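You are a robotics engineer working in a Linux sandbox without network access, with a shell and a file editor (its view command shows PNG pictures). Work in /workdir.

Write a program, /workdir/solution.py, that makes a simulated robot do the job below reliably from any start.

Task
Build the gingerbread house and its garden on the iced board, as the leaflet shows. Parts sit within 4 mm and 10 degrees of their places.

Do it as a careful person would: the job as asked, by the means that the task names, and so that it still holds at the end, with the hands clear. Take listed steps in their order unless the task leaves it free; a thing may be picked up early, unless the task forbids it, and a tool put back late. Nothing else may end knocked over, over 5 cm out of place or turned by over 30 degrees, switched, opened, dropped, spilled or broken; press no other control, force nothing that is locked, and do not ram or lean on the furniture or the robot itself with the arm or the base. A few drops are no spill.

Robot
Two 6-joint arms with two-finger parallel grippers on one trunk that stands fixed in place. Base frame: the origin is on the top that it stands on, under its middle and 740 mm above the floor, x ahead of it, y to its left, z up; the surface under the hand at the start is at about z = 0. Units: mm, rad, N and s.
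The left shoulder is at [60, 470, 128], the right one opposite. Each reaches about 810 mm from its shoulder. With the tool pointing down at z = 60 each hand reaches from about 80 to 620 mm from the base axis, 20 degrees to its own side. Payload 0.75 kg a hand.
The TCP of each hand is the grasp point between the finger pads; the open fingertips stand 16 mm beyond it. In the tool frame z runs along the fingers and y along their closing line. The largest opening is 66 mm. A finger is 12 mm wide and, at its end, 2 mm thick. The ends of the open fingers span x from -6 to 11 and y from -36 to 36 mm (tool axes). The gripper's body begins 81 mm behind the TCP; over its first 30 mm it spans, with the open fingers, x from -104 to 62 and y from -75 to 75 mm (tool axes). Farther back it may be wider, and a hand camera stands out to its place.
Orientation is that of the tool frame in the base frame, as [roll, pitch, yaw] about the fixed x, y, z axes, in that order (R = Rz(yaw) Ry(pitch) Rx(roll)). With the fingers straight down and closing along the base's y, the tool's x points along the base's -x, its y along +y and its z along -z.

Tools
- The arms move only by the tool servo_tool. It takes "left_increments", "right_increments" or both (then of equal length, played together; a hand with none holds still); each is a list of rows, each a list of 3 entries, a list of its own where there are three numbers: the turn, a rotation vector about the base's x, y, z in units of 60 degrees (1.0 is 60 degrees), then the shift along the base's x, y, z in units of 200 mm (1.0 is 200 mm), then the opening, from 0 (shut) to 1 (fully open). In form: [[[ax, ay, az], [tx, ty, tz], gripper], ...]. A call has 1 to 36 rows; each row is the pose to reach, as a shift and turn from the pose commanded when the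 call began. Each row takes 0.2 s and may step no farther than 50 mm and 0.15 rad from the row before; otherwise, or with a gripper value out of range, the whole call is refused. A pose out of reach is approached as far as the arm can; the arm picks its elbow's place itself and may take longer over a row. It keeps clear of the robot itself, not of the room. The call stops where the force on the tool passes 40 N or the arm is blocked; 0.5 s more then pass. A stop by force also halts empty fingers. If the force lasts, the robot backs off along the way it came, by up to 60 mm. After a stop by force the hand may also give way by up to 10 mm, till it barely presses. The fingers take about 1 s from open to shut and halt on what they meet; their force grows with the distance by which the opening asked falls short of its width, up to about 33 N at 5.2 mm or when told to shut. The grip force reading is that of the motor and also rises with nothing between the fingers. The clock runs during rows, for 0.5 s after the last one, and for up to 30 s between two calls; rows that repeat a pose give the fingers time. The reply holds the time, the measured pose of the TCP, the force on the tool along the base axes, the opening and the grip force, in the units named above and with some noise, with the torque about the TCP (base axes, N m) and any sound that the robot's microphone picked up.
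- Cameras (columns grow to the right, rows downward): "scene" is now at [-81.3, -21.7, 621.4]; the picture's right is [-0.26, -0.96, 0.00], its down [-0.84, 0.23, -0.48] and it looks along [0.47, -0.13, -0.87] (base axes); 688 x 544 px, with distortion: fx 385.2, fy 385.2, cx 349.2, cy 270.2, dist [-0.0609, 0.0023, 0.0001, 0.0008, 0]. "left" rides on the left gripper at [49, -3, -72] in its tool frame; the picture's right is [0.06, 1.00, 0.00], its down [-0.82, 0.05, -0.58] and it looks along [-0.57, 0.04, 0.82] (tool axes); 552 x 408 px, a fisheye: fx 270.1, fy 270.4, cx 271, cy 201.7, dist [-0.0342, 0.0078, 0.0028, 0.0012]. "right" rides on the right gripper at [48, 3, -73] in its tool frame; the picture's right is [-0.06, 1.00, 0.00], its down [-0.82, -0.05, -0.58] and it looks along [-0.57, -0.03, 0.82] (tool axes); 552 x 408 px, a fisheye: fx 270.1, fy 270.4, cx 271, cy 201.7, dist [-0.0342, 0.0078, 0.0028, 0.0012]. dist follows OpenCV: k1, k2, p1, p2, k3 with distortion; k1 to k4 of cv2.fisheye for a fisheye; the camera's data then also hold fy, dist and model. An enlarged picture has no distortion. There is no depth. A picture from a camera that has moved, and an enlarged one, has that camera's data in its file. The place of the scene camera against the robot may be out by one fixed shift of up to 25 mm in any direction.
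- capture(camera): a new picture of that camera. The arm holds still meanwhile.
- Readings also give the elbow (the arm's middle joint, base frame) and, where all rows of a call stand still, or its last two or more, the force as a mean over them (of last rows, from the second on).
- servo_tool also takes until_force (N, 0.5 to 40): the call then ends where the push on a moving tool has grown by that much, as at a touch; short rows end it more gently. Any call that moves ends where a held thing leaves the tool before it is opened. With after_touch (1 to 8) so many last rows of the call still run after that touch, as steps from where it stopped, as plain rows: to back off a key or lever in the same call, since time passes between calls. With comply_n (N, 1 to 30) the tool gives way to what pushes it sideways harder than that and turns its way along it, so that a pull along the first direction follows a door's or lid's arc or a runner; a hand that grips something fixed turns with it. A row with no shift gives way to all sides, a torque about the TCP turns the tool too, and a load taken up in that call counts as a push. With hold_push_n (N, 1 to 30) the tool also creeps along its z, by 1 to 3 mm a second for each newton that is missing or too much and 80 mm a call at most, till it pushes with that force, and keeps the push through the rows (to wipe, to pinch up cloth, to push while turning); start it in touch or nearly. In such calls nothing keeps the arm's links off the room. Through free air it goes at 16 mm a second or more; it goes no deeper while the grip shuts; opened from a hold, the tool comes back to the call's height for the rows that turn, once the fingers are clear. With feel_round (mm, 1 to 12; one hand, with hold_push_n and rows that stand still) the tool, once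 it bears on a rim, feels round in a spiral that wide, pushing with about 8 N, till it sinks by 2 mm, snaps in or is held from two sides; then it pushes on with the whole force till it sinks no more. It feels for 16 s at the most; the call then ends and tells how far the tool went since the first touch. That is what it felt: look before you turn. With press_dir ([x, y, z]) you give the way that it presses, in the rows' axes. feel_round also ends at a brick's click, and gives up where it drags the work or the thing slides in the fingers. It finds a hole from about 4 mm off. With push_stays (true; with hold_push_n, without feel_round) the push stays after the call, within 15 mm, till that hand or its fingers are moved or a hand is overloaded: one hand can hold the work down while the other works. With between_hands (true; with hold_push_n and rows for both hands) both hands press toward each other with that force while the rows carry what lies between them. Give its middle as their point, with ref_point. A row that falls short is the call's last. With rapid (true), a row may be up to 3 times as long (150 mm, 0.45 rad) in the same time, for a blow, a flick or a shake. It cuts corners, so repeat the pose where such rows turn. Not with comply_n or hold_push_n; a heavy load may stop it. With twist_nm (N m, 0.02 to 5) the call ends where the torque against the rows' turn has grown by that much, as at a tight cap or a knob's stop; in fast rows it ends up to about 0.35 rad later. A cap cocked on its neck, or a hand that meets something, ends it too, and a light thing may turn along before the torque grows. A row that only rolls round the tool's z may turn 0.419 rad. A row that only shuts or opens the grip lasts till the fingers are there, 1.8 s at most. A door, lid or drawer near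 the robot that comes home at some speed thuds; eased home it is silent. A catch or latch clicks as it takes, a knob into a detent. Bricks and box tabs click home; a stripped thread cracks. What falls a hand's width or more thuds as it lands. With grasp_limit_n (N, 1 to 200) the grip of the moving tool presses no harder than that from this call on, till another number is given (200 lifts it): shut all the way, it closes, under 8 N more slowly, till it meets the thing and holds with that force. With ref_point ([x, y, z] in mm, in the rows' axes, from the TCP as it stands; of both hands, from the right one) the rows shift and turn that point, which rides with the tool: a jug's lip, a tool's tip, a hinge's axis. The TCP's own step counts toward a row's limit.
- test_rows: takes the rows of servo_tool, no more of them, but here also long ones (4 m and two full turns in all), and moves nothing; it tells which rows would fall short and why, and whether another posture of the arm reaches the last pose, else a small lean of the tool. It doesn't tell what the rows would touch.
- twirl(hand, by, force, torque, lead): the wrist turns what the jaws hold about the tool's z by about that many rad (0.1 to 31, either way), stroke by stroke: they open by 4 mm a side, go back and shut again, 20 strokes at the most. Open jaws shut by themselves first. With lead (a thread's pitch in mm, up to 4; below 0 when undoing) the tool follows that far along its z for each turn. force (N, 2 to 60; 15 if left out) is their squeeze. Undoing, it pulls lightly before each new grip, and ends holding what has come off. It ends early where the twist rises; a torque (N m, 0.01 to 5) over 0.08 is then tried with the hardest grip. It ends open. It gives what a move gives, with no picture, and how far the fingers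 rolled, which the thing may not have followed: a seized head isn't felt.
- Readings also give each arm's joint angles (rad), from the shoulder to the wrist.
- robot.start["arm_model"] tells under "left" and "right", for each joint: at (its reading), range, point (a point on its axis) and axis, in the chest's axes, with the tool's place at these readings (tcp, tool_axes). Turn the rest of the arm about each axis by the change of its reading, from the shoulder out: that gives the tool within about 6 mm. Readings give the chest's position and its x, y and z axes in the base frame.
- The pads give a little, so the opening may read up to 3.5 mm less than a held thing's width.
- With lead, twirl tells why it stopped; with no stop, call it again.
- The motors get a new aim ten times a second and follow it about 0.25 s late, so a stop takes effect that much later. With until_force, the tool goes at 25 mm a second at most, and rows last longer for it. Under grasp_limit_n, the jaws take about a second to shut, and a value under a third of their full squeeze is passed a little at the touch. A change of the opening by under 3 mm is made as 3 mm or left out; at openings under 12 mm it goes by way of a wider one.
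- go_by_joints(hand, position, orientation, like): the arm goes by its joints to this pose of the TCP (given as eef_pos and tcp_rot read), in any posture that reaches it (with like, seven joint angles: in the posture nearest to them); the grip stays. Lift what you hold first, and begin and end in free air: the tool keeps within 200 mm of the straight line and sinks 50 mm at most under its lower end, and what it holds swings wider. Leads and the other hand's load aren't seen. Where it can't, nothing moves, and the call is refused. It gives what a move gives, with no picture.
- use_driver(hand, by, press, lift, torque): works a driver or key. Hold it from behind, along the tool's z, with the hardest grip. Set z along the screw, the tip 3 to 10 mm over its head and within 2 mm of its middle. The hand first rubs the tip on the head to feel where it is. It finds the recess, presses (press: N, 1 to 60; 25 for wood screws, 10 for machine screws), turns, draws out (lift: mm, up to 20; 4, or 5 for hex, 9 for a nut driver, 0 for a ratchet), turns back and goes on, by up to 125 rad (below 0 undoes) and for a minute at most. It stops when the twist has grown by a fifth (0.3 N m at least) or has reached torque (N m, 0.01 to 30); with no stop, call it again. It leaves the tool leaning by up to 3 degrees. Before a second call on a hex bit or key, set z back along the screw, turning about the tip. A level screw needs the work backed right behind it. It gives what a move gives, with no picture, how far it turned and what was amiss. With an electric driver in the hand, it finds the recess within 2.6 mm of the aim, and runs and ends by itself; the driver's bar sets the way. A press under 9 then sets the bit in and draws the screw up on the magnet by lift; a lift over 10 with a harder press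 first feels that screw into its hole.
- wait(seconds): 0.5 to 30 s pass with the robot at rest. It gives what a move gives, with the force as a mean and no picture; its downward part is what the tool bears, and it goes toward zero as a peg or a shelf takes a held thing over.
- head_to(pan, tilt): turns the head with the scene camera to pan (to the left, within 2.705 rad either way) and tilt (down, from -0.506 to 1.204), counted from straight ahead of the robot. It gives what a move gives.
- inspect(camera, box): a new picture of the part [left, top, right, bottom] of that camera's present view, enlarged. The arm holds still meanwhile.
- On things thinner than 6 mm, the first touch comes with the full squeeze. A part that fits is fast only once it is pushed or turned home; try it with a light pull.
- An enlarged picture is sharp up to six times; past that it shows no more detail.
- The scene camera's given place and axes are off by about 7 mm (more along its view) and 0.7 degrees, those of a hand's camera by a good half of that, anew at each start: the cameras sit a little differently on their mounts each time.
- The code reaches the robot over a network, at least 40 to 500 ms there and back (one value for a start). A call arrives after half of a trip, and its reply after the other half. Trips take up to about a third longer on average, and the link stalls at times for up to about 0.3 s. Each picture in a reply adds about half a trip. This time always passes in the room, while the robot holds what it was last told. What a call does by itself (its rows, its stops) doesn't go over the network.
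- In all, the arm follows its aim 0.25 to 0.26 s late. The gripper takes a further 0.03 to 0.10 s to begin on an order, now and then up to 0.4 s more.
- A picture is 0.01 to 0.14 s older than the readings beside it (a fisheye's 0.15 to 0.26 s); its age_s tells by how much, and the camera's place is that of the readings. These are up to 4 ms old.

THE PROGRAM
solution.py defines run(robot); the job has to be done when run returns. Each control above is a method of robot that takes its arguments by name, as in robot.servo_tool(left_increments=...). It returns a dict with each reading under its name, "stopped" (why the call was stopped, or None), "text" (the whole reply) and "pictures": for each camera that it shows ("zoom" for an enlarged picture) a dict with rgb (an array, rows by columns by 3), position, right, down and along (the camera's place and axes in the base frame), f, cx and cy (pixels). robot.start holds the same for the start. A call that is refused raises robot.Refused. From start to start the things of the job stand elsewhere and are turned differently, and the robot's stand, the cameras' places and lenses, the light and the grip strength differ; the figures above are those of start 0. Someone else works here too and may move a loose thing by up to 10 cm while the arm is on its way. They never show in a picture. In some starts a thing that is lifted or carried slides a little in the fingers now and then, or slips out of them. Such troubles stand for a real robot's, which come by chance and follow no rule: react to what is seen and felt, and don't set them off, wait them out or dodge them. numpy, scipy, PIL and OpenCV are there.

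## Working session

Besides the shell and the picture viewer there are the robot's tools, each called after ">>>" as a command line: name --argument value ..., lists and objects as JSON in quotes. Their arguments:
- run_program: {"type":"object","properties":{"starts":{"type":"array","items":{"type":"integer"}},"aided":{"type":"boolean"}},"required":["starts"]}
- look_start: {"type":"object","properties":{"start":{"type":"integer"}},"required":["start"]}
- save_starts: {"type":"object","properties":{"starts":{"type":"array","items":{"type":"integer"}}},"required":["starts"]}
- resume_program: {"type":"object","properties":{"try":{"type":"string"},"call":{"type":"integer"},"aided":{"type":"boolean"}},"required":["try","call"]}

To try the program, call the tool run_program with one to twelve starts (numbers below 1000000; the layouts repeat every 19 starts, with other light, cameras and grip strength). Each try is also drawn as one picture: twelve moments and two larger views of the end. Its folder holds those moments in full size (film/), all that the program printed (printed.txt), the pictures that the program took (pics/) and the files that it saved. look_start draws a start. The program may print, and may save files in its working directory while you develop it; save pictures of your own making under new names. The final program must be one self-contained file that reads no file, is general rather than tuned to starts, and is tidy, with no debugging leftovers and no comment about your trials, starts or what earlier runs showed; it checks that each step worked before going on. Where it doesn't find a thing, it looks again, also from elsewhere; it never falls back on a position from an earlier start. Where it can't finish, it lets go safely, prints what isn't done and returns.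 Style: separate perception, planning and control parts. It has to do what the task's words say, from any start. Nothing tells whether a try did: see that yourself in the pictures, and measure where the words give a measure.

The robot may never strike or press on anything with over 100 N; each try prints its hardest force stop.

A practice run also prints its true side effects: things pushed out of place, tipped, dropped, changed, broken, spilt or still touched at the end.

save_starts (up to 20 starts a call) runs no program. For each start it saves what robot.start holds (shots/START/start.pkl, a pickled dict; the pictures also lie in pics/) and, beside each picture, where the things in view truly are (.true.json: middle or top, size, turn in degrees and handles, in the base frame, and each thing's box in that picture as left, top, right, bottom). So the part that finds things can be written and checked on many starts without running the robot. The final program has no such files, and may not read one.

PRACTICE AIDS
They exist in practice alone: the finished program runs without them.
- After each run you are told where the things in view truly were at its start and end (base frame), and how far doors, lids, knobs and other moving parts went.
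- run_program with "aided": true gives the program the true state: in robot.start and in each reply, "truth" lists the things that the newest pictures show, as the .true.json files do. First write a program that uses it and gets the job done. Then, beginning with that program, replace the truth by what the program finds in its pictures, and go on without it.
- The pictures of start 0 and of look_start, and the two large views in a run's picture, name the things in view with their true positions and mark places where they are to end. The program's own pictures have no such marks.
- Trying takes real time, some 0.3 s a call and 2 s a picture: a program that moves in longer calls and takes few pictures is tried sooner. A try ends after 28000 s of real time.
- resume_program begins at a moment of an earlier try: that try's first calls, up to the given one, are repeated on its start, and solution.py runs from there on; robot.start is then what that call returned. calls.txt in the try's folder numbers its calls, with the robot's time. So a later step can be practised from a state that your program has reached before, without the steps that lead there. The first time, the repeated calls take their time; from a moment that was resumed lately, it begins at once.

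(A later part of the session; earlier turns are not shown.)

```bash
cd /workdir; cat src/00_head.py src/10_shapes.py src/20_kinematics.py
```

```text
"""Build the gingerbread house and its garden on the iced board.

The file has five parts: geometry and shapes, perception, planning, control, and the job itself.
Lengths are in mm and angles in rad. A pose is a 4 x 4 matrix, and a twist is a shift followed by a turn.
"""
import contextlib
import functools
import itertools
from collections import namedtuple

import cv2
import numpy as np
from scipy.linalg import block_diag
from scipy.spatial import ConvexHull
from scipy.spatial.transform import Rotation


# ======================================================================================================================
# Geometry
# ======================================================================================================================

DEG = np.pi / 180
UP = np.array([0.0, 0.0, 1.0])


def shift(x=0.0, y=0.0, z=0.0):
    pose = np.eye(4)
    pose[:3, 3] = x, y, z
    return pose


def turn(x=0.0, y=0.0, z=0.0):
    """The pose of a rotation vector."""
    pose = np.eye(4)
    pose[:3, :3] = cv2.Rodrigues(np.array([x, y, z], float))[0]
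    return pose


def from_twist(twist):
    return shift(*twist[:3]) @ turn(*twist[3:])


def to_twist(pose):
    return np.r_[pose[:3, 3], Rotation.from_matrix(pose[:3, :3]).as_rotvec()]


def inverse(pose):
    result = np.eye(4)
    result[:3, :3] = pose[:3, :3].T
    result[:3, 3] = -pose[:3, :3].T @ pose[:3, 3]
    return result


def between(start, end):
    """The twist, in the axes of start, that leads to end."""
    return to_twist(inverse(start) @ end)


def blend(start, end, share):
    return start @ from_twist(share * between(start, end))


def apply(pose, points):
    return np.asarray(points) @ pose[:3, :3].T + pose[:3, 3]


def unit(vectors):
    return vectors / np.maximum(np.linalg.norm(vectors, axis=-1, keepdims=True), 1e-9)


def yaw_of(pose):
    return np.arctan2(pose[1, 0], pose[0, 0])


def spread(shifts, turns):
    """The covariance of a twist from its standard deviations in mm and degrees."""
    return np.diag(np.r_[np.broadcast_to(shifts, 3), np.broadcast_to(turns, 3) * DEG] ** 2)


def carry_twist(pose):
    """The matrix that re-expresses a twist of a frame as one of the frame at the given pose in it."""
    back = pose[:3, :3].T
    return np.block([[back, -back @ np.cross(np.eye(3), pose[:3, 3])], [np.zeros((3, 3)), back]])


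class Shape:
    """A rigid thing as a union of coloured convex solids, each given by the points that span it."""

    def __init__(self, solids, trim=()):
        solids, self.bulk = [*solids, *trim], len(solids)
        self.points = np.concatenate([points for points, _ in solids])
        self.colours = np.array([colour for _, colour in solids])
        self.centres = np.array([points.mean(0) for points, _ in solids])
        self.radii = np.array([np.linalg.norm(points - points.mean(0), axis=1).max() for points, _ in solids])
        self.planes, edges, first = [], [], 0
        for index, (points, _) in enumerate(solids):
            hull = ConvexHull(points)
            self.planes.append(np.unique(hull.equations.round(4), axis=0))
            for face, corner in itertools.product(range(len(hull.simplices)), range(3)):
                other = hull.neighbors[face, corner]
                if other > face and hull.equations[face, :3] @ hull.equations[other, :3] < 0.9999:
                    a, b = np.delete(hull.simplices[face], corner)
                    cuts = int(np.linalg.norm(points[a] - points[b]) / 8) + 1
                    edges += [(index, first + a, first + b, k / cuts, (k + 1) / cuts,
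                               *hull.equations[face], *hull.equations[other]) for k in range(cuts)]
            first += len(points)
        edges = np.array(edges)
        self.edge_solid, self.edge_points = edges[:, 0].astype(int), edges[:, 1:3].astype(int)
        self.edge_span, self.edge_faces = edges[:, 3:5], edges[:, 5:].reshape(-1, 2, 4)
        self.low, self.high = self.points.min(0), self.points.max(0)
        self.centre, self.radius = (self.low + self.high) / 2, np.linalg.norm(self.high - self.low) / 2

    def along_edges(self, edges, shares):
        a, b = self.points[self.edge_points[edges, 0]], self.points[self.edge_points[edges, 1]]
        return a + (b - a) * shares[:, None]

    def cast(self, eye, rays, trim=True):
        """The distance along each unit ray to the first solid that it meets, and that solid's colour."""
        depths, colours = np.full(len(rays), np.inf), np.full(len(rays), -1)
        offsets = self.centres - eye
        near = (offsets ** 2).sum(1)[:, None] - np.maximum(offsets @ rays.T, 0) ** 2 < self.radii[:, None] ** 2
        for index in np.flatnonzero(near.any(1)[:None if trim else self.bulk]):
            chosen, planes = np.flatnonzero(near[index]), self.planes[index]
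            slopes = rays[chosen] @ planes[:, :3].T + 1e-12
            crossings = -(planes[:, :3] @ eye + planes[:, 3]) / slopes
            enter = np.where(slopes < 0, crossings, -np.inf).max(1)
            leave = np.where(slopes > 0, crossings, np.inf).min(1)
            hit = (enter < leave) & (enter > 0) & (enter < depths[chosen])
            depths[chosen[hit]], colours[chosen[hit]] = enter[hit], self.colours[index]
        return depths, colours

    def clearance(self, points):
        """How far each point lies outside the solids, the trim left out."""
        return np.min([(points @ planes[:, :3].T + planes[:, 3]).max(1) for planes in self.planes[:self.bulk]], axis=0)


# ======================================================================================================================
# Shapes of the things. Each stands on its origin, with x along its width, y to its back and z up.
# ======================================================================================================================

WHITE, BLUE, BROWN, WOOD, RED, YELLOW, GREEN, BLACK, CRIMSON, MARBLE = range(10)
THICKNESS = 6.8
SIDES = (-1, 1)


def box(xs, ys, zs, colour):
    return np.array(list(itertools.product(xs, ys, zs)), float), colour


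def rounded_box(xs, ys, zs, radius, colour):
    middle = np.mean([xs, ys, zs], axis=1)
    half = np.maximum(np.ptp([xs, ys, zs], axis=1) / 2 - radius, 0.01)
    corner = unit(np.array([[2, 0, 0], [0, 2, 0], [0, 0, 2], [1, 1, 0], [1, 0, 1], [0, 1, 1], [1, 1, 1]], float))
    signs = np.array(list(itertools.product(SIDES, repeat=3)))
    return (middle + signs[:, None] * (half + radius * corner)).reshape(-1, 3), colour


def turned(profile, colour):
    """A solid of revolution from (radius, z) pairs."""
    angles = np.arange(20) * np.pi / 10
    return np.array([(r * np.cos(a), r * np.sin(a), z) for r, z in profile for a in angles]), colour


def slab(outline, colour, ys):
    return np.array([(x, y, z) for x, z in outline for y in ys], float), colour


def mirror(outline):
    return [(-x, z) for x, z in outline]


def biscuit(middles=(), pairs=()):
    """An upright biscuit from the right halves of convex outlines on its middle line and from paired outlines."""
    outlines = [half + mirror(half) for half in middles] + list(pairs) + [mirror(outline) for outline in pairs]
    return [slab(outline, BROWN, np.multiply(SIDES, THICKNESS / 2)) for outline in outlines]


def stroke(start, end, width):
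    start, end = np.array(start, float), np.array(end, float)
    across = unit(end - start)[::-1] * (-width / 2, width / 2)
    return [start + across, end + across, end - across, start - across]


def icing(outlines, colour=WHITE):
    """Icing on both faces of an upright biscuit, mirrored where it lies beside the middle line."""
    outlines = [*outlines, *(mirror(outline) for outline in outlines if min(x for x, _ in outline) > -3)]
    return [slab(outline, colour, side * (THICKNESS / 2 + np.array([0, 0.55])))
            for outline in outlines for side in SIDES]


def square(x, z, size):
    return [(x + i * size / 2, z + j * size / 2) for i, j in itertools.product(SIDES, SIDES)]


def ring(x, y, z, radius, tube):
    angles, section = np.arange(17) * np.pi / 8, np.arange(8) * np.pi / 4
    radii = radius + tube * np.cos(section)
    loops = [np.c_[x + radii * np.cos(a), y + radii * np.sin(a), z + tube * np.sin(section)] for a in angles]
    return [(np.r_[a, b], WHITE) for a, b in zip(loops, loops[1:])]


def board_layout():
    """The middles of the seats on the board."""
    return dict(top=13.3, house=50.0, wall=43.5, gable=43.5, tree=(101.0, 50.0), man=(-88.0, -42.0),
                fence=(88.0, -94.0), snowman=(88.0, -42.0), path=(26.0, -26.0, 33.0))


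def board_solids():
    seats = board_layout()
    top, house, wall, gable = (seats[name] for name in ("top", "house", "wall", "gable"))
    width, beside = 6.3, 7.2

    def bead(x, y, length, lengthwise):
        half = np.array([length, width])[::1 if lengthwise else -1] / 2
        return rounded_box((x - half[0], x + half[0]), (y - half[1], y + half[1]), (top - 0.7, top + 8.7), 2.5, WHITE)

    def socket(x, y, length):
        return [solid for side in SIDES for solid in (bead(x, y + side * beside, length, True),
                                                      bead(x + side * (length / 2 + 2.9), y, 16.4, False))]

    beads = socket(*seats["man"], 38.5)
    rings = ring(*seats["snowman"], top + 2.2, 16.2, 2.5)
    for side in SIDES:
        beads += socket(side * seats["tree"][0], seats["tree"][1], 26.5)
        beads += socket(side * seats["fence"][0], seats["fence"][1], 60.4)
        for end in SIDES:
            beads += [bead(side * 33.6, house + end * (gable + beside), 37.0, True),
                      bead(side * 25.6, house + end * (gable - beside), 21.0, True),
                      bead(side * 54.2, house + end * gable, 11.8, False),
                      bead(side * wall + end * beside, house, 59.9, False)]
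        x, y, pitch = seats["path"]
        for row in range(3):
            rings += ring(side * x, y - row * pitch, top + 2.2, 12.7, 2.6)
    glaze = box(np.multiply(SIDES, 129.0), np.multiply(SIDES, 112.0), (top - 1, top), BLUE)
    return [rounded_box((-132, 132), (-115, 115), (0.7, top - 0.8), 1.4, CRIMSON), glaze, *beads], rings


def gable_solids(door):
    apex, foot, shoulder, eave, notch = (0, 103.8), (49.9, 0), (49.9, 34.4), (67.7, 43.8), (64.5, 49.4)
    hook = [eave, (73.8, 51.0), (69.3, 54.3), notch]
    lines = [stroke((0, 96.8), (57.6, 48.2), 1.5)]
    if not door:
        return (biscuit([[foot, shoulder], [shoulder, eave, notch, apex]], [hook]),
                icing(lines + [square(20.1, 32.1, 19.8)]))
    half, spring = 13.1, 38.6
    arch = [(np.cos(a), np.sin(a)) for a in np.arange(4) * np.pi / 6]
    inner = [(half * c, spring + half * s) for c, s in arch]
    piping = [((half + 3.4) * c, spring + (half + 2.3) * s) for c, s in arch]
    slope = [(x, apex[1] + (notch[1] - apex[1]) * x / notch[0]) for x, _ in inner]
    pairs = [hook, [(half, 0), foot, shoulder, inner[0]], [inner[0], shoulder, eave, notch, slope[0]]]
    pairs += [inner[k:k + 2] + slope[k:k + 2] for k in range(3)]
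    lines += [stroke(a, b, 1.8) for a, b in zip([(piping[0][0], 10.9)] + piping, piping)]
    return biscuit(pairs=pairs), icing(lines + [square(0, 72.5, 17.6)])


def wall_solids():
    half = 38.3
    return biscuit([[(half, 0), (half, 59.6)]]), icing([square(17.0, 30.3, 19.6)])


def tree_solids():
    trunk, low, middle, high = 12.0, 14.3, 34.3, 54.4
    tiers = [[(trunk, 0), (trunk, low)], [(24.6, low), (10.7, middle)], [(19.7, middle), (8.8, high)],
             [(13.7, high), (0, 79.6)]]
    garlands = [((0, 18.1), (18.0, 21.1)), ((0, 26.2), (10.9, 29.1)), ((0, 38.2), (13.9, 41.1)),
                ((0, 46.2), (7.9, 49.1)), ((0, 58.2), (8.9, 61.1))]
    return biscuit(tiers), icing([stroke(a, b, 1.3) for a, b in garlands], GREEN)


def man_solids():
    waist, chest, arm, reach, head = (11.0, 27.5), 47.7, 41.0, 19.0, 57.0
    quarter = [(np.cos(a), np.sin(a)) for a in np.arange(-3, 4) * np.pi / 6]
    middles = [[(0, 17.0), waist, (waist[0], chest)], [(reach + 5.5 * c, arm + 5.2 * s) for c, s in quarter],
               [(11.5 * c, head + 11.6 * s) for c, s in quarter]]
    leg = [(3.1, 0), (17.9, 0), waist, (0, 18.3)]
    return biscuit(middles, [leg]), icing([stroke((19.1, arm - 3.9), (19.0, arm + 4.0), 1.9)])


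def fence_solids():
    half, rail, shoulder, top, pitch, width = 28.9, 18.9, 31.6, 36.9, 16.0, 4.9
    xs = (pitch / 2, pitch * 3 / 2)
    pickets = [[(x - width, rail), (x + width, rail), (x + width, shoulder), (x, top), (x - width, shoulder)]
               for x in xs]
    lines = [stroke((x, 11.9), (x, 31.9), 1.9) for x in xs] + [stroke((0, 16.0), (27.0, 16.0), 1.6)]
    return biscuit([[(half, 0), (half, rail)]], pickets), icing(lines)


def roof_solids():
    thick = 5.4
    knob = turned([(8.9, thick), (9.0, 15.6), (8.6, 17.1), (5.0, 20.0)], RED)
    lattice, pitch, across, along = [], 22.0, 31.0, 55.1
    for side, row in itertools.product(SIDES, range(-3, 4)):
        xs = max(-across, -along - row * pitch), min(across, along - row * pitch)
        line = stroke(*[(side * x, x + row * pitch) for x in xs], 1.7)
        lattice.append((np.array([(x, y, thick + z) for x, y in line for z in (0, 0.8)]), WHITE))
    return [box(np.multiply(SIDES, 40.9), np.multiply(SIDES, 58.9), (0, thick), BROWN), knob], lattice


def chimney_solids():
    half, deep, notch, top = 15.7, 10.9, 11.3, 34.5
    leg = [(half, 0), (half, top), (0, top), (0, notch)]
    cap = rounded_box(np.multiply(SIDES, 16.8), np.multiply(SIDES, 11.9), (top, 40.0), 2, WHITE)
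    return [slab(leg, BROWN, (-deep, deep)), slab(mirror(leg), BROWN, (-deep, deep)), cap], []


def snowman_solids():
    neck, brim = 21.0, 36.0
    return [turned([(10.0, 0), (12.5, 3.1), (12.5, 15.4), (9.0, neck)], WHITE),
            turned([(10.2, neck), (10.4, 24.1)], RED), turned([(9.1, neck), (10.5, brim)], WHITE),
            turned([(10.4, brim), (10.5, 38.4)], BLACK), turned([(6.2, brim), (6.5, 47.2)], BLACK)], []


def gumdrop_solids(colour):
    return [turned([(8.9, 0), (8.6, 9.4), (7.9, 11.7), (6.5, 14.9), (3.0, 16.6)], colour)], []


def rack_layout():
    """The height of a rack's grooves, and their spacing."""
    return 9.2, 42.0


def rack_solids(grooves):
    floor, pitch = rack_layout()
    xs = np.multiply(SIDES, 54.7 if grooves == 4 else 33.8)
    ys = (np.arange(grooves) - (grooves - 1) / 2) * pitch
    base = box(xs, (ys[0] - 13.7, ys[-1] + 13.3), (0, floor), WOOD)
    return [base] + [box(xs, (y + side * 4.9, y + side * 12.1), (floor, 19.0), WOOD) for y in ys for side in SIDES], []


def finger_solids(side):
    """A finger in the tool's axes, with its pad on the plane y = 0."""
    sections = [(16, -1.8, 8.1, 0, 1.7), (-45, -24.1, 20.1, 6.1, 28.6)]
    return [(np.array([(x, side * y, z) for z, *sizes in sections for x in sizes[:2] for y in sizes[2:]]), BLACK)], []


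def hand_boxes():
    """The gripper behind its fingers, in the tool's axes: rail, wrist, and the two cameras."""
    return [((-30, 30), (-75, 75), (-105, -81)), ((-36, 36), (-38, 38), (-235, -105)),
            ((-104, -30), (-22, 22), (-135, -81)), ((30, 62), (-20, 20), (-100, -66))]


def hand_solids():
    knuckles = (-30, 30), (-42, 42), (-81, -45)
    return [box(*sizes, BLACK) for sizes in [knuckles, *hand_boxes()]], []


def column_solids(radius, height):
    return [turned([(radius, 0), (radius, height)], BLACK)], []


SHAPES = {name: Shape(*solids) for name, solids in {
    "board": board_solids(), "house rack": rack_solids(4), "garden rack": rack_solids(5),
    "window gable": gable_solids(False), "door gable": gable_solids(True), "wall": wall_solids(),
    "tree": tree_solids(), "man": man_solids(), "fence": fence_solids(), "roof": roof_solids(),
    "chimney": chimney_solids(), "snowman": snowman_solids(), "red gumdrop": gumdrop_solids(RED),
    "yellow gumdrop": gumdrop_solids(YELLOW), "green gumdrop": gumdrop_solids(GREEN),
    "finger -1": finger_solids(-1), "finger 1": finger_solids(1), "hand": hand_solids(),
    "pedestal": column_solids(115, 175), "mast": column_solids(45, 600)}.items()}


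# ======================================================================================================================
# The arm's kinematics. Joints: waist, shoulder, elbow, forearm roll, wrist pitch, wrist roll.
# ======================================================================================================================

UPPER_ARM, FOREARM, TOOL = np.array([59.55, 0.0, 300.0]), 300.0, 199.85
JOINT_LOW = np.array([-1.33, -1.7, 0.50, -2.9, 0.25, -2.95])
JOINT_HIGH = np.array([1.13, 1.15, 3.0, 2.9, 2.1, 2.95])
TOOL_DOWN = turn(y=np.pi)


def about(axis, angles):
    """Rotation matrices about y (axis 1) or z (axis 2)."""
    i, j = (axis + 1) % 3, (axis + 2) % 3
    matrices = np.zeros((*np.shape(angles), 3, 3))
    matrices[..., axis, axis] = 1
    matrices[..., i, i] = matrices[..., j, j] = np.cos(angles)
    matrices[..., j, i] = np.sin(angles)
    matrices[..., i, j] = -np.sin(angles)
    return matrices


class Linkage:
    """The nominal arm. Its methods take one set of joint angles or one pose, or an array of them."""

    def __init__(self, shoulder):
        self.shoulder, self.low, self.high = np.array(shoulder, float), JOINT_LOW.copy(), JOINT_HIGH.copy()
        if self.shoulder[1] < 0:
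            self.low[0], self.high[0] = -JOINT_HIGH[0], -JOINT_LOW[0]

    def room(self, joints):
        """How far the joint that is nearest to a limit is from it; below zero the pose is out of reach."""
        return np.minimum(joints - self.low, self.high - joints).min(-1)

    def links(self, joints):
        """The joints' axes, the elbow, the wrist and the tool's pose."""
        waist = about(2, joints[..., 0])
        upper = waist @ about(1, joints[..., 1])
        fore = upper @ about(1, joints[..., 2])
        rolled = fore @ about(2, joints[..., 3])
        tool = np.zeros((*joints.shape[:-1], 4, 4))
        tool[..., :3, :3] = rolled @ about(1, joints[..., 4]) @ about(2, joints[..., 5])
        elbow = self.shoulder + upper @ UPPER_ARM
        wrist = elbow + FOREARM * fore[..., 2]
        tool[..., :3, 3], tool[..., 3, 3] = wrist + TOOL * tool[..., :3, 2], 1
        axes = np.stack([waist[..., 2], upper[..., 1], fore[..., 1], fore[..., 2], rolled[..., 1], tool[..., :3, 2]], -2)
        return axes, elbow, wrist, tool

    def tool(self, joints):
        return self.links(joints)[3]

    def jacobian(self, joints):
        """The tool's twist, in its own axes, for each joint's turn."""
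        axes, elbow, wrist, tool = self.links(joints)
        levers = tool[:3, 3] - np.array([self.shoulder, self.shoulder, elbow, wrist, wrist, wrist])
        return np.c_[np.cross(axes, levers) @ tool[:3, :3], axes @ tool[:3, :3]].T

    def loads(self, joints):
        """The weight that each joint bears, as a share of the most that it can come to."""
        axes, elbow, wrist, tool = self.links(joints)
        hand = 0.85 * (70 * tool[..., :3, 2] - 8 * tool[..., :3, 0])
        fore = hand + 1.275 * (wrist - elbow)
        whole = fore + 2.23 * (elbow - self.shoulder)
        moments = np.stack([whole, whole, fore, hand, hand, hand], -2)
        return (moments[..., 0] * axes[..., 1] - moments[..., 1] * axes[..., 0]) / [1, 1100, 440, 60, 60, 60]

    def joints(self, tool):
        """The joint angles for a tool pose, with the elbow up and the wrist pitched forward."""
        reach = tool[..., :3, 3] - TOOL * tool[..., :3, 2] - self.shoulder
        upper, lean = np.linalg.norm(UPPER_ARM), np.arctan2(UPPER_ARM[0], UPPER_ARM[2])
        bend = np.arccos(np.clip(((reach ** 2).sum(-1) - upper ** 2 - FOREARM ** 2) / (2 * upper * FOREARM), -1, 1))
        waist = np.arctan2(reach[..., 1], reach[..., 0])
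        shoulder = (np.arctan2(np.hypot(reach[..., 0], reach[..., 1]), reach[..., 2]) - lean
                    - np.arctan2(FOREARM * np.sin(bend), upper + FOREARM * np.cos(bend)))
        rest = about(1, -shoulder - bend - lean) @ about(2, -waist) @ tool[..., :3, :3]
        return np.stack([waist, shoulder, bend + lean, np.arctan2(rest[..., 1, 2], rest[..., 0, 2]),
                         np.arccos(np.clip(rest[..., 2, 2], -1, 1)), np.arctan2(rest[..., 2, 1], -rest[..., 2, 0])], -1)

    def raised(self, joints, heights):
        """The joint angles with the tool higher by each height, drawn in or tilted where the joints' limits ask it."""
        tool, farthest = self.tool(joints), 590.0
        reach = tool[:3, 3] - TOOL * tool[:3, 2] - self.shoulder
        outward = np.hypot(*reach[:2])
        possible = np.sqrt(np.maximum(max(farthest, np.linalg.norm(reach)) ** 2 - (reach[2] + heights) ** 2, 0))
        steps = np.c_[np.outer(np.minimum(possible / outward - 1, 0), reach[:2]), heights]
        raised = self.joints(np.array([shift(*step) for step in steps]) @ tool)
        raised[:, 5] = np.unwrap(raised[:, 5])
        return np.clip(raised, np.minimum(self.low + 0.02, joints), np.maximum(self.high - 0.02, joints))


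class ArmModel:
    """Where the tool truly is at given readings: the nominal arm, with errors that are learnt from pictures.

    The errors are the joints' offsets, their sag under load, and a twist of the arm's foot about the shoulder.
    """

    DOUBTS = np.r_[[2.5 * DEG] * 6, [0.4 * DEG] * 5, 1.2 * DEG, 30, 30, 2, 0.6 * DEG, 0.6 * DEG, 3 * DEG]
    SIGHTING_NOISE = spread(0.3, 0.12)

    def __init__(self, shoulder):
        self.linkage, self.sightings = Linkage(shoulder), []
        self.errors, self.covariance = np.zeros(18), np.diag(self.DOUBTS ** 2)

    @property
    def foot(self):
        return shift(*self.linkage.shoulder) @ from_twist(self.errors[12:]) @ shift(*-self.linkage.shoulder)

    def bend(self, joints):
        return self.errors[:6] + self.errors[6:12] * self.linkage.loads(joints)

    def tool(self, joints):
        return self.foot @ self.linkage.tool(joints + self.bend(joints))

    def joints(self, tool):
        bent = self.linkage.joints(inverse(self.foot) @ tool)
        return bent - self.bend(bent)

    def slopes(self, joints):
        jacobian = self.linkage.jacobian(joints + self.bend(joints))
        reach = shift(*-self.linkage.shoulder) @ self.linkage.tool(joints)
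        return np.c_[jacobian, jacobian * self.linkage.loads(joints), carry_twist(reach)]

    def doubt(self, joints):
        slopes = self.slopes(joints)
        return slopes @ self.covariance @ slopes.T + self.SIGHTING_NOISE

    def learn(self, joints, tool, doubt):
        """Take in that the tool was seen at this pose."""
        self.sightings.append((joints, tool, np.linalg.inv(doubt + self.SIGHTING_NOISE)))
        for _ in range(4):
            weight = np.diag(self.DOUBTS ** -2)
            pull = -weight @ self.errors
            for joints, tool, sureness in self.sightings:
                slopes, error = self.slopes(joints), between(self.tool(joints), tool)
                weight = weight + slopes.T @ sureness @ slopes
                pull = pull + slopes.T @ sureness @ error
            self.covariance = np.linalg.inv(weight)
            self.errors = self.errors + self.covariance @ pull
```

```bash
cd /workdir; cat src/40_planning.py
```

```text
# ======================================================================================================================
# Planning: where the parts belong, how they can be held, and how the arms get there
# ======================================================================================================================

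Seat = namedtuple("Seat", "label name pose aside")
Grasps = namedtuple("Grasps", "poses widths lifts costs")
Plan = namedtuple("Plan", "cost arm grasp goal kind taker taking", defaults=[None] * 6)

PAD = np.array([3.0, 0.0, 13.0])
FULL_OPENING, FINGER_GAP = 66.0, 4.7


def leaflet_seats():
    """The parts' places on the board in the leaflet's order. aside leads clear of a taller neighbour on the way in."""
    layout = board_layout()
    top, house = layout["top"], layout["house"]
    sides = {"left": -1, "right": 1}
    slope, eave, ridge = 40.1 * DEG, (64.2, 0, 50.6), 101.0

    def seat(label, name, x, y, pose=np.eye(4), aside=0.0):
        return Seat(f"{label} {name}".strip(), name, shift(x, y, top) @ pose, np.array([0, aside, 0]))

    def pair(name, x, y, pose=np.eye(4), aside=0.0):
        return [seat(label, name, side * x, y, turn(z=(1 - side) * np.pi / 2) @ pose, aside)
                for label, side in sides.items()]

    x, y, pitch = layout["path"]
    return [seat("", "window gable", 0, house + layout["gable"], aside=5),
            *pair("wall", layout["wall"], house - 1.5, turn(z=np.pi / 2), -3.5),
            seat("", "door gable", 0, house - layout["gable"], aside=-8),
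            *pair("roof", 0, house, shift(*eave) @ turn(y=slope) @ shift(x=-41)),
            seat("", "chimney", 0, house, shift(z=ridge)),
            *pair("tree", *layout["tree"]),
            seat("", "snowman", *layout["snowman"]), seat("", "man", *layout["man"]),
            *(place for row, colour in enumerate(("red", "yellow", "green"))
              for place in pair(f"{colour} gumdrop", x, y - row * pitch)),
            *pair("fence", *layout["fence"])]


def symmetries(name):
    count = 24 if is_round(name) else 2
    return np.array([turn(z=2 * np.pi * index / count) for index in range(count)])


def is_low(name):
    return name == "fence" or name.endswith("gumdrop")


def squeeze(name):
    """A grip that holds a part without harm: sweets dent, and a roof is held by its sweet."""
    return 11 if name in BISCUITS or name == "chimney" else 6


def way_out(pose):
    """The direction in which the fingers come to a part in this pose and leave it."""
    return pose[:3, 2] if pose[2, 2] > 0.7 else UP


def gripper_cloud():
    """Points on the gripper, the side to which each moves as it opens, and the clearance that each needs."""
    sections = np.array([(16, -1.8, 8.1, 0, 1.7), (-45, -24.1, 20.1, 6.1, 28.6), (-81, -30, 30, 6.1, 30)])
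    points = []
    for z in (16, 12, 7, 1, -6, -14, -23, -33, -45, -57, -69):
        left, right, inner, outer = (np.interp(-z, -sections[:, 0], sizes) for sizes in sections[:, 1:].T)
        corners = [(left, inner), (right, inner), (left, outer), ((left + right) / 2, outer), (right, outer)]
        points += [(x, side * y, z, side) for x, y in corners for side in SIDES]
    for sizes in hand_boxes():
        steps = [np.linspace(low, high, int((high - low) / spacing) + 2) for (low, high), spacing in zip(sizes, (22, 22, 60))]
        points += [(*point, 0) for point in itertools.product(*steps)
                   if point[2] == sizes[2][1] or (point[0] in sizes[0] and point[1] in sizes[1])]
    points = np.array(points, np.float32)
    return points[:, :3], points[:, 3:] * np.float32([0, 0.5, 0]), np.minimum(2 + 0.05 * (16 - points[:, 2]), 10)


CLOUD, CLOUD_SIDES, CLOUD_NEEDS = gripper_cloud()


def gripper_points(tools, openings):
    tools = tools.astype(np.float32)
    points = CLOUD + CLOUD_SIDES * np.float32(openings)[..., None, None]
    return points @ np.swapaxes(tools[..., :3, :3], -1, -2) + tools[..., None, :3, 3]


def pinch_spots(name):
    """Where a part can be pinched: a frame whose y is the closing line, the width there, and a cost."""
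    gable = [(0, 82), (18, 68), (38, 52)]
    faces = {"wall": [(0, 33), (0, 44), (22, 45)], "tree": [(0, 56), (0, 40), (6, 39), (11, 20)], "window gable": gable,
             "man": [(0, 53), (0, 37), (15, 41), (9, 10)], "fence": [(0, 16.5), (8, 23), (24, 23)], "door gable": gable}
    across = turn(z=np.pi / 2)
    spots = [(shift(x, 0, z), THICKNESS, 0.015 * abs(x) + 0.1 * rank)
             for rank, spot in enumerate(faces.get(name, [])) for x, z in {spot, (-spot[0], spot[1])}]
    if name == "fence":
        spots += [(shift(z=21) @ across, 57.0, 1.2)]
    if name == "chimney":
        spots += [(shift(z=28), 23.8, 0), (shift(z=28) @ across, 33.6, 0.1)]
    height, width = {"roof": (12, 18), "snowman": (14, 25)}.get(name, (9, 17.8))
    return spots or [(shift(z=height) @ turn(z=yaw), width, 0) for yaw in np.arange(12) * np.pi / 12]


def edge_spots(name):
    """Where a biscuit that lies flat can be taken by two edges: a frame whose y is the closing line, and the width."""
    spots = {"wall": [(0, 29.8, 90, 59.6), (18, 29.8, 90, 59.6)], "fence": [(0, 10, 0, 57.8), (8, 18.4, 90, 36.9)],
             "tree": [(0, 34.3, 0, 39.4), (0, 6.5, 0, 24)], "man": [(0, 41, 0, 49), (0, 57, 0, 23)],
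             "door gable": [(0, 77, 90, 53.5), (31.5, 24, 0, 36.8)], "window gable": [(64.5, 46.7, 90, 15.5)]}
    return [(shift(x, 0, z) @ turn(y=angle * DEG) @ turn(z=np.pi / 2), width)
            for offset, z, angle, width in spots.get(name, []) for x in {offset, -offset}]


def tools_at(spot, tilts):
    return [spot @ turn(y=tilt * DEG) @ TOOL_DOWN @ turn(z=flip) @ shift(*-PAD) for tilt in tilts for flip in (0, np.pi)]


def pinches(name):
    """The grasps of a part that stands, with the fingertips clear of the icing at its foot."""
    tilts = range(-84, 85, 12) if is_round(name) or name == "roof" else range(-120, 121, 10)
    lifts = np.arange(30, 150, 5)
    for spot, width, cost in pinch_spots(name):
        for pose in tools_at(spot, tilts):
            if name not in BISCUITS:
                lowest = 8.0 if name == "roof" else 6.2
                pose = shift(z=max(lowest - gripper_points(pose, width)[:10, 2].min(), 0)) @ pose
            shut = gripper_points(pose, 0)[:80] + lifts[:, None, None] * UP
            is_clear = SHAPES[name].clearance(shut.reshape(-1, 3)).reshape(len(lifts), -1).min(1) > 5
            yield pose, width, lifts[is_clear.argmax()], cost


def edge_grips(name):
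    """The grasps of a biscuit that lies flat, with the fingertips just clear of what it lies on."""
    for spot, width in edge_spots(name):
        for pose in tools_at(spot, (-110, -90, -70, 70, 90, 110)):
            way = np.sign(pose[1, 2])
            yield shift(y=way * (1.9 - (way * gripper_points(pose, width)[:10, 1]).max())) @ pose, width, 30, 3


@functools.cache
def grasps_of(name):
    """The tool's poses in a part's axes at which the open gripper is clear of the part."""
    found = [(pose, width, *rest) for pose, width, *rest in (*pinches(name), *edge_grips(name))
             if (SHAPES[name].clearance(gripper_points(pose, width + 2 * FINGER_GAP)) > 0.5 * CLOUD_NEEDS).all()]
    return Grasps(*map(np.array, zip(*found)))


def board_handles(forward):
    """For each push on the board: the hands that may give it and their poses. Also the way to go before they touch.

    Forward, one hand stands open inside the last gable's icing. Back, one stands behind each far corner.
    """
    if forward:
        places, opening, lead = {("left", "right"): (0, 72, board_layout()["top"] + 3)}, 50, 5
        ways = itertools.product(range(-40, 11, 5), [0], (-90, 90))
    else:
        places, opening, lead = {("left",): (-110, 134, 5), ("right",): (110, 134, 5)}, 4, -16
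        ways = itertools.product((-20, -10, 0), range(-30, 31, 10), range(0, 360, 15))
    poses = np.array([turn(pitch * DEG, roll * DEG) @ turn(z=yaw * DEG) @ TOOL_DOWN @ shift(-3, 0, -16)
                      for pitch, roll, yaw in ways])
    same = np.ones(len(poses))
    return {sides: Grasps(shift(*place) @ poses, (opening - 2 * FINGER_GAP) * same, 30 * same, 0 * same)
            for sides, place in places.items()}, lead


@functools.cache
def skin(name):
    """Points all over a part, some 8 mm apart."""
    shape = SHAPES[name]
    axes = [np.linspace(low, high, int((high - low) / 8) + 2) for low, high in zip(shape.low, shape.high)]
    points = np.stack(np.meshgrid(*axes), -1).reshape(-1, 3)
    return points[shape.clearance(points) < 4]


def some(grasps, chosen):
    return Grasps(*(values[chosen] for values in grasps))


def cheapest(grasps, most=None):
    """The possible ones of the grasps, by rising cost."""
    return some(grasps, np.argsort(grasps.costs)[:np.isfinite(grasps.costs).sum()][:most])


class Heights:
    """The height of what stands at each cell of the work area, and the greatest heights within growing radii."""

    CELL, RADII, FAR = 1.5, np.array([1, 2, 3, 4, 6, 8, 11, 14]), 21.0
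    SIZE = (np.ptp(WORK_AREA, axis=0) / CELL).astype(int)
    PLACES = WORK_AREA[0] + CELL * (np.moveaxis(np.indices(SIZE), 0, -1) + 0.5)

    def __init__(self, clutter, bodies):
        top = clutter.copy()
        for body in bodies:
            low, high = self.cells(body.points.min(0)), self.cells(body.points.max(0)) + 1
            window = slice(low[0], high[0]), slice(low[1], high[1])
            eye = np.r_[body.centre[:2], 1e5]
            rays = unit(np.c_[self.PLACES[window].reshape(-1, 2) - eye[:2], np.full(top[window].size, -eye[2])])
            depths = body.shape.cast(apply(inverse(body.world), eye), rays @ body.world[:3, :3], False)[0]
            top[window] = np.maximum(top[window], (eye[2] + depths * rays[:, 2]).reshape(top[window].shape))
        discs = (cv2.getStructuringElement(cv2.MORPH_ELLIPSE, (2 * radius + 1,) * 2) for radius in self.RADII)
        self.levels = np.stack([cv2.dilate(top, disc) for disc in discs], -1)
        self.gaps = np.float32([-np.inf, *self.CELL * self.RADII[:-1]])

    @classmethod
    def of_clutter(cls, novelty, columns):
        """The heights of unknown things. Whatever seems very tall is a leaflet, which leans back from its foot."""
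        heights = novelty.clutter(cls.PLACES.reshape(-1, 2)).reshape(cls.SIZE)
        for column in columns:
            heights[np.linalg.norm(cls.PLACES - column.centre[:2], axis=2) < column.shape.high[0] + 25] = 0
        tall = ~widen(~widen(heights > 200, 14), 14)
        heights[widen(tall, 14) & (heights > 15)] = 15
        return np.where(tall, 45 + 2.1 * cls.CELL * tall.cumsum(0), heights).astype(np.float32)

    def cells(self, points):
        return np.clip((points[..., :2] - WORK_AREA[0]) / self.CELL, 0, self.SIZE - 1).astype(int)

    def is_bare(self, points, level):
        """Whether nothing stands within the radius of that level of the points."""
        cells = self.cells(points)
        return self.levels[cells[..., 0], cells[..., 1], level] < 1

    def clearance(self, points):
        cells = self.cells(points)
        above = points[..., 2:] - self.levels[cells[..., 0], cells[..., 1]]
        return np.minimum(np.maximum(above, self.gaps).min(-1), self.FAR)


class Planner:
    """Chooses grasps, goals and paths among the things of one height map. A cost of inf means that it can't be done."""

    DETOUR, BRUSH, CROSSING = 2.0, 8.0, 20.0

    def __init__(self, heights, arms):
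        self.heights, self.arms = heights, arms

    def clearances(self, arm, joints, openings, cargo=np.zeros((0, 3))):
        """The clearances of the gripper's points, and the least of those of the forearm and of what is carried."""
        _, elbow, wrist, tool = arm.linkage.links(joints + arm.model.bend(joints))
        tool = arm.model.foot @ tool
        forearm = apply(arm.model.foot, np.linspace(wrist, elbow, 12, axis=-2)[..., :9, :]) - 32 * UP
        cargo = cargo @ np.swapaxes(tool[..., :3, :3], -1, -2) + tool[..., None, :3, 3]
        return (self.heights.clearance(gripper_points(tool, openings)),
                self.heights.clearance(np.concatenate([forearm, cargo], -2)).min(-1))

    def leeway(self, arm, joints, openings, give=0):
        """The clearance of gripper and forearm as a multiple of what they need, up to 2."""
        hand, forearm = self.clearances(arm, joints, openings)
        return np.minimum(np.minimum(((hand + give) / CLOUD_NEEDS).min(-1), forearm / 10), 2)

    def route(self, arm, start, goal, opening, cargo):
        """The legs of a way between two sets of joint angles: up, across and down. None if there is no such way."""
        def clearance(joints):
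            hand, rest = self.clearances(arm, joints, opening, cargo)
            return np.minimum(hand.min(-1), rest)

        ends = []
        for end in (start, goal):
            column = arm.linkage.raised(end, np.arange(0.0, 261, 20))
            leeway = self.leeway(arm, column, opening)
            ends.append(column[np.cumprod(leeway >= 0.7 * min(leeway[0], 1), dtype=bool)])
        best, needed = (8, None), self.CROSSING
        for up, down in sorted(itertools.product(*(range(len(column)) for column in ends)), key=sum):
            steps = int(np.abs(ends[0][up] - ends[1][down]).max() / 0.025) + 2
            across = np.linspace(ends[0][up], ends[1][down], steps)
            if clearance(across[::4]).min() > best[0] and (least := clearance(across).min()) > best[0]:
                best = least, [ends[0][:up + 1], across[-1:], ends[1][down::-1]]
            if best[0] >= needed:
                break
        return best[1]

    def costs(self, arm, poses, grasps, give=0):
        """For each pose of a part and each grasp, the cost of holding it there and of coming and going."""
        tools = poses[:, None] @ grasps.poses
        lifted = tools.copy()
        lifted[..., :3, 3] += np.reshape([way_out(pose) for pose in poses], (-1, 1, 3)) * grasps.lifts[:, None]
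        joints, lifted = arm.model.joints(tools), arm.model.joints(lifted)
        room = np.minimum(arm.linkage.room(joints), arm.linkage.room(lifted))
        tilts = np.arccos(np.clip(-tools[..., 2, 2], -1, 1))
        costs = np.full(room.shape, np.inf)
        reached = np.argwhere((room > 0.02) & (tilts < 80 * DEG) & (np.abs(joints - lifted).max(-1) < 0.6))
        for first in range(0, len(reached), 1000):
            chosen = tuple(reached[first:first + 1000].T)
            leeway = self.leeway(arm, joints[chosen], grasps.widths[chosen[1]] + 2 * FINGER_GAP, give)
            costs[chosen] = np.where(leeway > 0.7, (2 - leeway) ** 2, np.inf)
        return costs + 0.5 * tilts ** 2 + np.maximum(1 - room / 0.15, 0) ** 2 + arm.aversion(joints)

    def vantage(self, arm, target, tilts=(0.2, 0.6)):
        """The joint angles from which the hand's camera sees the target and the arm's model has the most to learn."""
        sight, tools = inverse(arm.tool.world) @ arm.eye.frame.world, []
        for tilt, heading, yaw, distance in itertools.product(tilts, range(6), np.arange(12) / 2, (270, 340)):
            attitude = turn(z=heading) @ turn(y=tilt) @ turn(z=yaw) @ TOOL_DOWN @ turn(*to_twist(sight)[3:])
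            tools.append(shift(*target) @ attitude @ shift(z=-distance) @ inverse(sight))
        tools, best = np.array(tools), (-np.inf, None)
        joints = arm.model.joints(tools[tools[:, 2, 3] > (150 if arm.model.sightings else 195)])
        joints = joints[arm.linkage.room(joints) > 0.12]
        for posture in joints[self.leeway(arm, joints, FULL_OPENING) >= 2]:
            gain = np.linalg.slogdet(arm.model.doubt(posture))[1] if arm.model.sightings else 0
            best = max(best, (gain - 0.4 * np.abs(posture - arm.joints).max(), posture), key=lambda entry: entry[0])
        return best[1]

    def display(self, arm, eye):
        """The joint angles with which the cargo is shown to a camera, as nearly as can be along the closing line."""
        poses = self.meeting_poses(arm.cargo.name)
        tools = poses @ inverse(arm.cargo.pose)
        sight = np.einsum("ni,nij->nj", unit(tools[:, :3, 3] - eye.frame.world[:3, 3]), tools[:, :3, :3])
        costs = self.costs(arm, poses, arm.held)[:, 0] + 3 * (np.maximum(sight[:, 2], 0.5) - np.abs(sight[:, 1]))
        return arm.model.joints(tools[costs.argmin()]) if np.isfinite(costs.min()) else arm.home

    def holds(self, part):
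        """For each arm, the grasps with the cost of taking the part by them. At need a fingertip may brush a thing."""
        grasps, pose = grasps_of(part.name), part.world[None]
        return {arm: grasps._replace(costs=grasps.costs + np.minimum(
            self.costs(arm, pose, grasps)[0], self.costs(arm, pose, grasps, give=3.5)[0] + self.BRUSH))
            for arm in self.arms}

    def direct(self, holds, goals, kind):
        """The cheapest way to carry a part straight to one of the goals."""
        best = Plan(np.inf)
        for arm, grasps in holds.items():
            grasps = cheapest(grasps)
            totals = grasps.costs + self.costs(arm, goals, grasps)
            if totals.min(initial=np.inf) < best.cost:
                pose, grasp = np.unravel_index(totals.argmin(), totals.shape)
                best = Plan(totals.min(), arm, some(grasps, grasp), goals[pose], kind)
        return best

    def plan(self, name, holds, goal):
        """The cheapest way to the goal: straight there, or by way of the top or the other hand, twice if need be."""
        goals, grasps = goal @ symmetries(name), grasps_of(name)
        best = self.direct(holds, goals, "seat")
        if best.cost < self.DETOUR + 0.5:
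            return best
        takings = {arm: grasps._replace(costs=grasps.costs + self.costs(arm, goals[:2], grasps).min(0))
                   for arm in self.arms}
        best = min(best, *self.detours(name, holds, takings), key=lambda plan: plan.cost)
        if best.arm or name not in BISCUITS:
            return best
        for arm, last in zip(self.arms[::-1], [cheapest(options, 30) for options in takings.values()]):
            onward = (crowding(last, grasps).T + last.costs).min(1, initial=np.inf)
            takings[arm] = grasps._replace(costs=grasps.costs + onward + self.DETOUR)
        return min(self.detours(name, holds, takings), key=lambda plan: plan.cost)

    def rescue(self, part, holds):
        """The way to bring a fallen part, as it lies, to a place where there is more room round it."""
        plan = self.direct(holds, self.free_poses(part.name, shift(*-part.world[:3, 3]) @ part.world), "top")
        return plan._replace(cost=plan.cost + 3 * self.BRUSH)

    def detours(self, name, holds, takings):
        """For each pair of arms, the cheapest change of grasp: in the air for a biscuit, and else on the top."""
        in_air = name in BISCUITS
        poses, plans = self.meeting_poses(name) if in_air else self.free_poses(name), [Plan(np.inf)]
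        for arm, taker in itertools.product(holds, takings):
            first, second = cheapest(holds[arm], 100), cheapest(takings[taker], 100)
            if len(poses) and len(first.poses) and len(second.poses) and not (in_air and arm is taker):
                totals = ((first.costs + self.costs(arm, poses, first))[:, :, None] + self.DETOUR
                          + (second.costs + self.costs(taker, poses, second))[:, None])
                totals += crowding(first, second) if in_air else 0
                pose, grasp, taking = np.unravel_index(totals.argmin(), totals.shape)
                plans.append(Plan(totals.min(), arm, some(first, grasp), poses[pose], "hand" if in_air else "top",
                                  taker, some(second, taking)))
        return plans

    @staticmethod
    def meeting_poses(name):
        return np.array([shift(x, y, 220) @ turn(z=yaw) @ turn(x=lean) @ shift(*-SHAPES[name].centre)
                         for x, y in ((300, 0), (370, 0)) for yaw in np.arange(12) * np.pi / 6
                         for lean in (0, -0.8, 0.8)])

    def free_poses(self, name, attitude=np.eye(4)):
        """Poses in which a part would rest well clear of other things, between the arms."""
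        places = pixel_grid(np.arange(110, 520, 30), np.arange(-390, 391, 30)).reshape(-1, 2)
        disc = pixel_grid(*[np.linspace(-1, 1, 9)] * 2).reshape(-1, 2)
        disc = (SHAPES[name].radius - 3) * disc[np.linalg.norm(disc, axis=1) <= 1]
        places = places[self.heights.is_bare(places[:, None] + disc, -2).all(1)]
        places = places[np.argsort(np.linalg.norm((places - (240, 0)) * (0.6, 1), axis=1))[:24]]
        return np.array([shift(*place) @ turn(z=yaw) @ grounded(name, attitude)
                         for place in places for yaw in np.arange(12) * np.pi / 6]).reshape(-1, 4, 4)


def crowding(grasps, takings):
    """For each pair of grasps on one part, the cost of the two grippers' nearness."""
    costs = np.zeros((len(grasps.poses), len(takings.poses)))
    points = gripper_points(takings.poses, takings.widths + 2 * FINGER_GAP)
    for row, (pose, width) in enumerate(zip(grasps.poses, grasps.widths)):
        local = apply(inverse(pose), points).reshape(-1, 3)
        gaps = [SHAPES["hand"].clearance(local)] + [
            SHAPES[f"finger {side}"].clearance(local - (0, side * width / 2, 0)) for side in SIDES]
        leeway = (np.min(gaps, axis=0).reshape(points.shape[:2]) / (CLOUD_NEEDS + 3)).min(1)
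        costs[row] = np.where(leeway > 1, np.maximum(2 - leeway, 0) ** 2, np.inf)
    return costs
```

```bash
cd /workdir; cat src/55_eye.py src/60_control.py
```

```text
# ======================================================================================================================
# Control: cameras
# ======================================================================================================================

def camera_pose(picture):
    pose = shift(*picture["position"])
    pose[:3, :3] = Rotation.from_matrix(np.c_[picture["right"], picture["down"], picture["along"]]).as_matrix()
    return pose


class Eye:
    """One of the robot's cameras. It is settled once its pose has been corrected from its own pictures."""

    def __init__(self, robot, name, mount=None):
        self.robot, self.name, self.mount, self.settled = robot, name, mount, False
        picture = robot.capture(camera=name)["pictures"][name]
        self.frame = Frame(camera_pose(picture))
        self.frame.attach(mount)
        self.cast, self.size = colour_cast(picture["rgb"]), np.array(picture["rgb"].shape[1::-1])
        self.matrix = np.array([[picture["f"], 0, picture["cx"]], [0, picture["fy"], picture["cy"]], [0, 0, 1]])
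        self.lens = cv2.fisheye if picture["model"] == "fisheye" else cv2
        self.distortion = np.array(picture["dist"], float)

    def view(self, points=None):
        """A new picture without distortion, enlarged on the given points of the world or else of all in view."""
        low, high = np.zeros(2), self.size
        if points is not None:
            local = apply(inverse(self.frame.world), points)
            local[:, 2] = np.maximum(local[:, 2], 0.7 * np.linalg.norm(local[:, :2], axis=1))
            pixels = self.lens.projectPoints(local[None], np.zeros(3), np.zeros(3), self.matrix, self.distortion)[0]
            low, high = (np.clip(ends, 0, self.size) for ends in (pixels.min((0, 1)), pixels.max((0, 1))))
            half = np.maximum((high - low) / 2, self.size / 12)
            middle = np.clip((high + low) / 2, half, self.size - half)
            low, high = middle - half, middle + half
        reply = self.robot.inspect(camera=self.name, box=[int(value) for value in (*low, *high)])
        return View(reply["pictures"]["zoom"], self.frame, self.cast, self.mount)


# ======================================================================================================================
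# Control: arms
# ======================================================================================================================

ARM_SIDES = {"left": 1, "right": -1}
BRISK, STEADY, SLOW, GENTLE = 42.0, 32.0, 9.0, 3.0


class Setback(Exception):
    """A step didn't work. The job then takes stock and tries again."""


class Friction:
    """How far each joint rests from its command: a band that is set by the joint's load and tuned from the readings."""

    MIDDLES = np.array([[0, 3.0, 7.2, 0.3, -0.5, 0], [0, 29.0, 0, 9.0, 6.0, 0]]) / 1000
    HALF_WIDTHS = np.array([[2.7, 8.8, 7.9, 2.3, 3.7, 3.6], [0, 16.0, 0, 0, 0, 0]]) / 1000

    def __init__(self, linkage):
        self.linkage, self.tuning = linkage, np.zeros(6)

    def lag(self, joints, ways):
        """Reading minus command after a move in these directions; a way of 0 gives the middle of the band."""
        loads = self.linkage.loads(joints)
        middle = self.MIDDLES[0] + self.MIDDLES[1] * loads + self.tuning
        return middle - ways * (self.HALF_WIDTHS[0] + self.HALF_WIDTHS[1] * np.abs(loads))

    def learn(self, ways, errors):
        self.tuning += 0.12 * np.abs(ways) * np.clip(errors, -0.01, 0.01)


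class Arm:
    """One arm. Its tool frame follows the readings through the arm's model and a correction from the latest look."""

    READING_WEIGHT = np.linalg.inv(spread(0.12, 0.05))
    JOINT_WEIGHT = np.eye(6) / 0.00055 ** 2

    def __init__(self, robot, side):
        self.robot, self.side, self.sign = robot, side, ARM_SIDES[side]
        self.model = ArmModel((60, 470 * self.sign, 128))
        self.linkage, self.friction = self.model.linkage, Friction(self.model.linkage)
        self.home = self.linkage.joints(shift(290, 480 * self.sign, 270) @ TOOL_DOWN)
        self.tool, self.correction = Frame(np.eye(4)), np.eye(4)
        self.hand = Thing("hand", parent=self.tool)
        self.fingers = [Thing(f"finger {side}", parent=self.tool) for side in SIDES]
        self.opening, self.mishaps, self.displays = FULL_OPENING, [], 0
        self.eye = self.cargo = self.grasp = None
        self.read(robot.start)
        self.anchor()

    @property
    def held(self):
        """The grasp in which the cargo now is, as a set of one."""
        return Grasps(*(np.array([value]) for value in (inverse(self.cargo.pose), *self.grasp[1:])))

    def read(self, reply):
        pose = shift(*reply[f"{self.side}_eef_pos"])
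        pose[:3, :3] = Rotation.from_euler("xyz", reply[f"{self.side}_tcp_rot"]).as_matrix()
        joints = np.delete(reply[f"{self.side}_joint angles"], 2) * np.where([1, 0, 0, 1, 0, 1], -self.sign, 1)
        slopes = self.linkage.jacobian(joints)
        pull = slopes.T @ self.READING_WEIGHT @ between(self.linkage.tool(joints), pose)
        self.joints = joints + np.linalg.solve(self.JOINT_WEIGHT + slopes.T @ self.READING_WEIGHT @ slopes, pull)
        self.width = reply[f"{self.side}_grip_width"]
        self.correct(self.correction)
        for side, finger in zip(SIDES, self.fingers):
            finger.pose = shift(y=side * self.width / 2)

    def correct(self, correction):
        self.correction, self.tool.pose = correction, self.model.tool(self.joints) @ correction

    def trust_look(self):
        """Keep the tool's pose that a fit has given, for the moves near by."""
        self.correct(inverse(self.model.tool(self.joints)) @ self.tool.pose)

    def joints_for(self, tool):
        return self.model.joints(tool @ inverse(self.correction))

    def aversion(self, joints):
        """The cost of postures near those in which something went wrong."""
        return sum(1.5 * np.exp(-((joints - mishap) ** 2).sum(-1) / 0.25 ** 2) for mishap in self.mishaps)

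    def anchor(self):
        """Command the pose in which the arm rests, so that the command is known."""
        self.command = self.joints - self.friction.lag(self.joints, np.zeros(6))
        pose = self.linkage.tool(self.command)
        with contextlib.suppress(self.robot.Refused):
            self.read(self.robot.go_by_joints(hand=self.side, position=pose[:3, 3].tolist(),
                                              orientation=Rotation.from_matrix(pose[:3, :3]).as_euler("xyz").tolist()))

    def rows(self, commands):
        start = self.linkage.tool(self.command)
        return [[(to_twist(pose @ inverse(start))[3:] / (60 * DEG)).tolist(),
                 ((pose - start)[:3, 3] / 200).tolist(), self.opening / FULL_OPENING]
                for pose in self.linkage.tool(np.array(commands))]

    def steps(self, corners, pace):
        """Joint angles after the first corner and through the others, at most pace mm apart."""
        path = []
        for start, end in zip(corners, corners[1:]):
            poses = self.linkage.tool(np.linspace(start, end, 13))
            moves = np.linalg.norm([between(*pair).reshape(2, 3) for pair in zip(poses, poses[1:])], axis=2).max(0)
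            path += list(np.linspace(start, end, int(12 * max(moves * (1, 340)) / pace) + 2)[1:])
        return path

    def lead(self, legs, pace):
        """The commands for legs of joint angles, with a pause after each; they lead the joints by their friction.

        Also where the joints should come to rest, and the way in which each last moved.
        """
        path = [self.joints]
        for leg in legs:
            path += self.steps([path[-1], *leg], pace) + [leg[-1]]
        resting, ways, commands = self.joints, np.zeros(6), [self.command]
        for joints in path[1:-1]:
            moving = np.abs(joints - resting) > 0.0009
            ways = np.where(moving, np.sign(joints - resting), ways)
            slack = moving * (resting - self.friction.lag(resting, ways) - commands[-1])
            if np.abs(slack).max() > 0.008:
                commands.append(commands[-1] + 0.8 * slack)
            resting = np.where(moving, joints, resting)
            commands.append(np.where(ways, resting - self.friction.lag(joints, ways), commands[-1]))
        return self.steps(commands, 48), resting, ways

    def follow(self, legs, pace, touching=False):
        commands, resting, ways = self.lead(legs, pace)
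        drive({self: commands})
        if not touching:
            self.friction.learn(ways, self.joints - resting)

    def lines(self, tools, pace):
        """The legs for straight lines through these poses of the tool, as far as the joints' limits allow."""
        legs = []
        for start, end in zip([self.tool.pose, *tools], tools):
            count = int(np.linalg.norm((end - start)[:3, 3]) / pace) + 2
            legs.append(self.joints_for(np.array([blend(start, end, share) for share in np.linspace(0, 1, count)[1:]])))
        low, high = np.minimum(self.linkage.low, self.joints), np.maximum(self.linkage.high, self.joints)
        return [np.clip(leg, low, high) for leg in legs]

    def glide(self, tools, pace, touching=False):
        self.follow(self.lines(tools, pace), 1.5 * pace, touching)

    def miss(self, tool, frame):
        """The twist by which a frame that rides on the tool is off where it would be with the tool at this pose."""
        return between(tool @ frame, self.tool.pose @ frame)

    def settle(self, tool, frame, slack):
        """Correct the tool's pose until the frame is within the slack of its place along each of its axes."""
        for _ in range(2):
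            if (np.abs(self.miss(tool, frame)[:3]) > slack).any():
                self.glide([tool], GENTLE)
        LOG("settle", self.side, self.miss(tool, frame) / np.repeat([1, DEG], 3))

    def rest(self):
        """Come to rest, as a hand camera's picture is older than the readings."""
        self.read(self.robot.wait(seconds=0.5))

    def open(self, opening):
        self.opening = min(opening, FULL_OPENING)
        drive({self: [self.command]})

    def shut(self, force):
        self.opening = 0
        drive({self: [self.command]}, grasp_limit_n=force)


def drive(orders, **options):
    """Play the commands of one arm, or equally many of both arms together."""
    robot, count = next((arm.robot, len(commands)) for arm, commands in orders.items())
    for first in range(0, count, 36):
        batch = {arm: commands[first:first + 36] for arm, commands in orders.items()}
        try:
            reply = robot.servo_tool(**{f"{arm.side}_increments": arm.rows(batch[arm]) for arm in batch}, **options)
        except robot.Refused as refusal:
            raise Setback("a move was refused") from refusal
        for arm, commands in batch.items():
            arm.command = commands[-1]
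            arm.read(reply)
        if reply["stopped"] or "out of reach" in reply["text"]:
            robot.wait(seconds=1.5)
            for arm in batch:
                arm.mishaps.append(arm.joints)
                arm.anchor()
            raise Setback(f"a move was stopped: {reply['stopped'] or 'out of reach'}")


def glide_together(tools, pace):
    """Move each arm's tool in a straight line to its pose, so that they all arrive at once."""
    orders = {arm: arm.lead(arm.lines([tool], pace), 1.5 * pace)[0] for arm, tool in tools.items()}
    count = max(map(len, orders.values()))
    drive({arm: [commands[index] for index in np.linspace(0, len(commands) - 1, count).round().astype(int)]
           for arm, commands in orders.items()})
```

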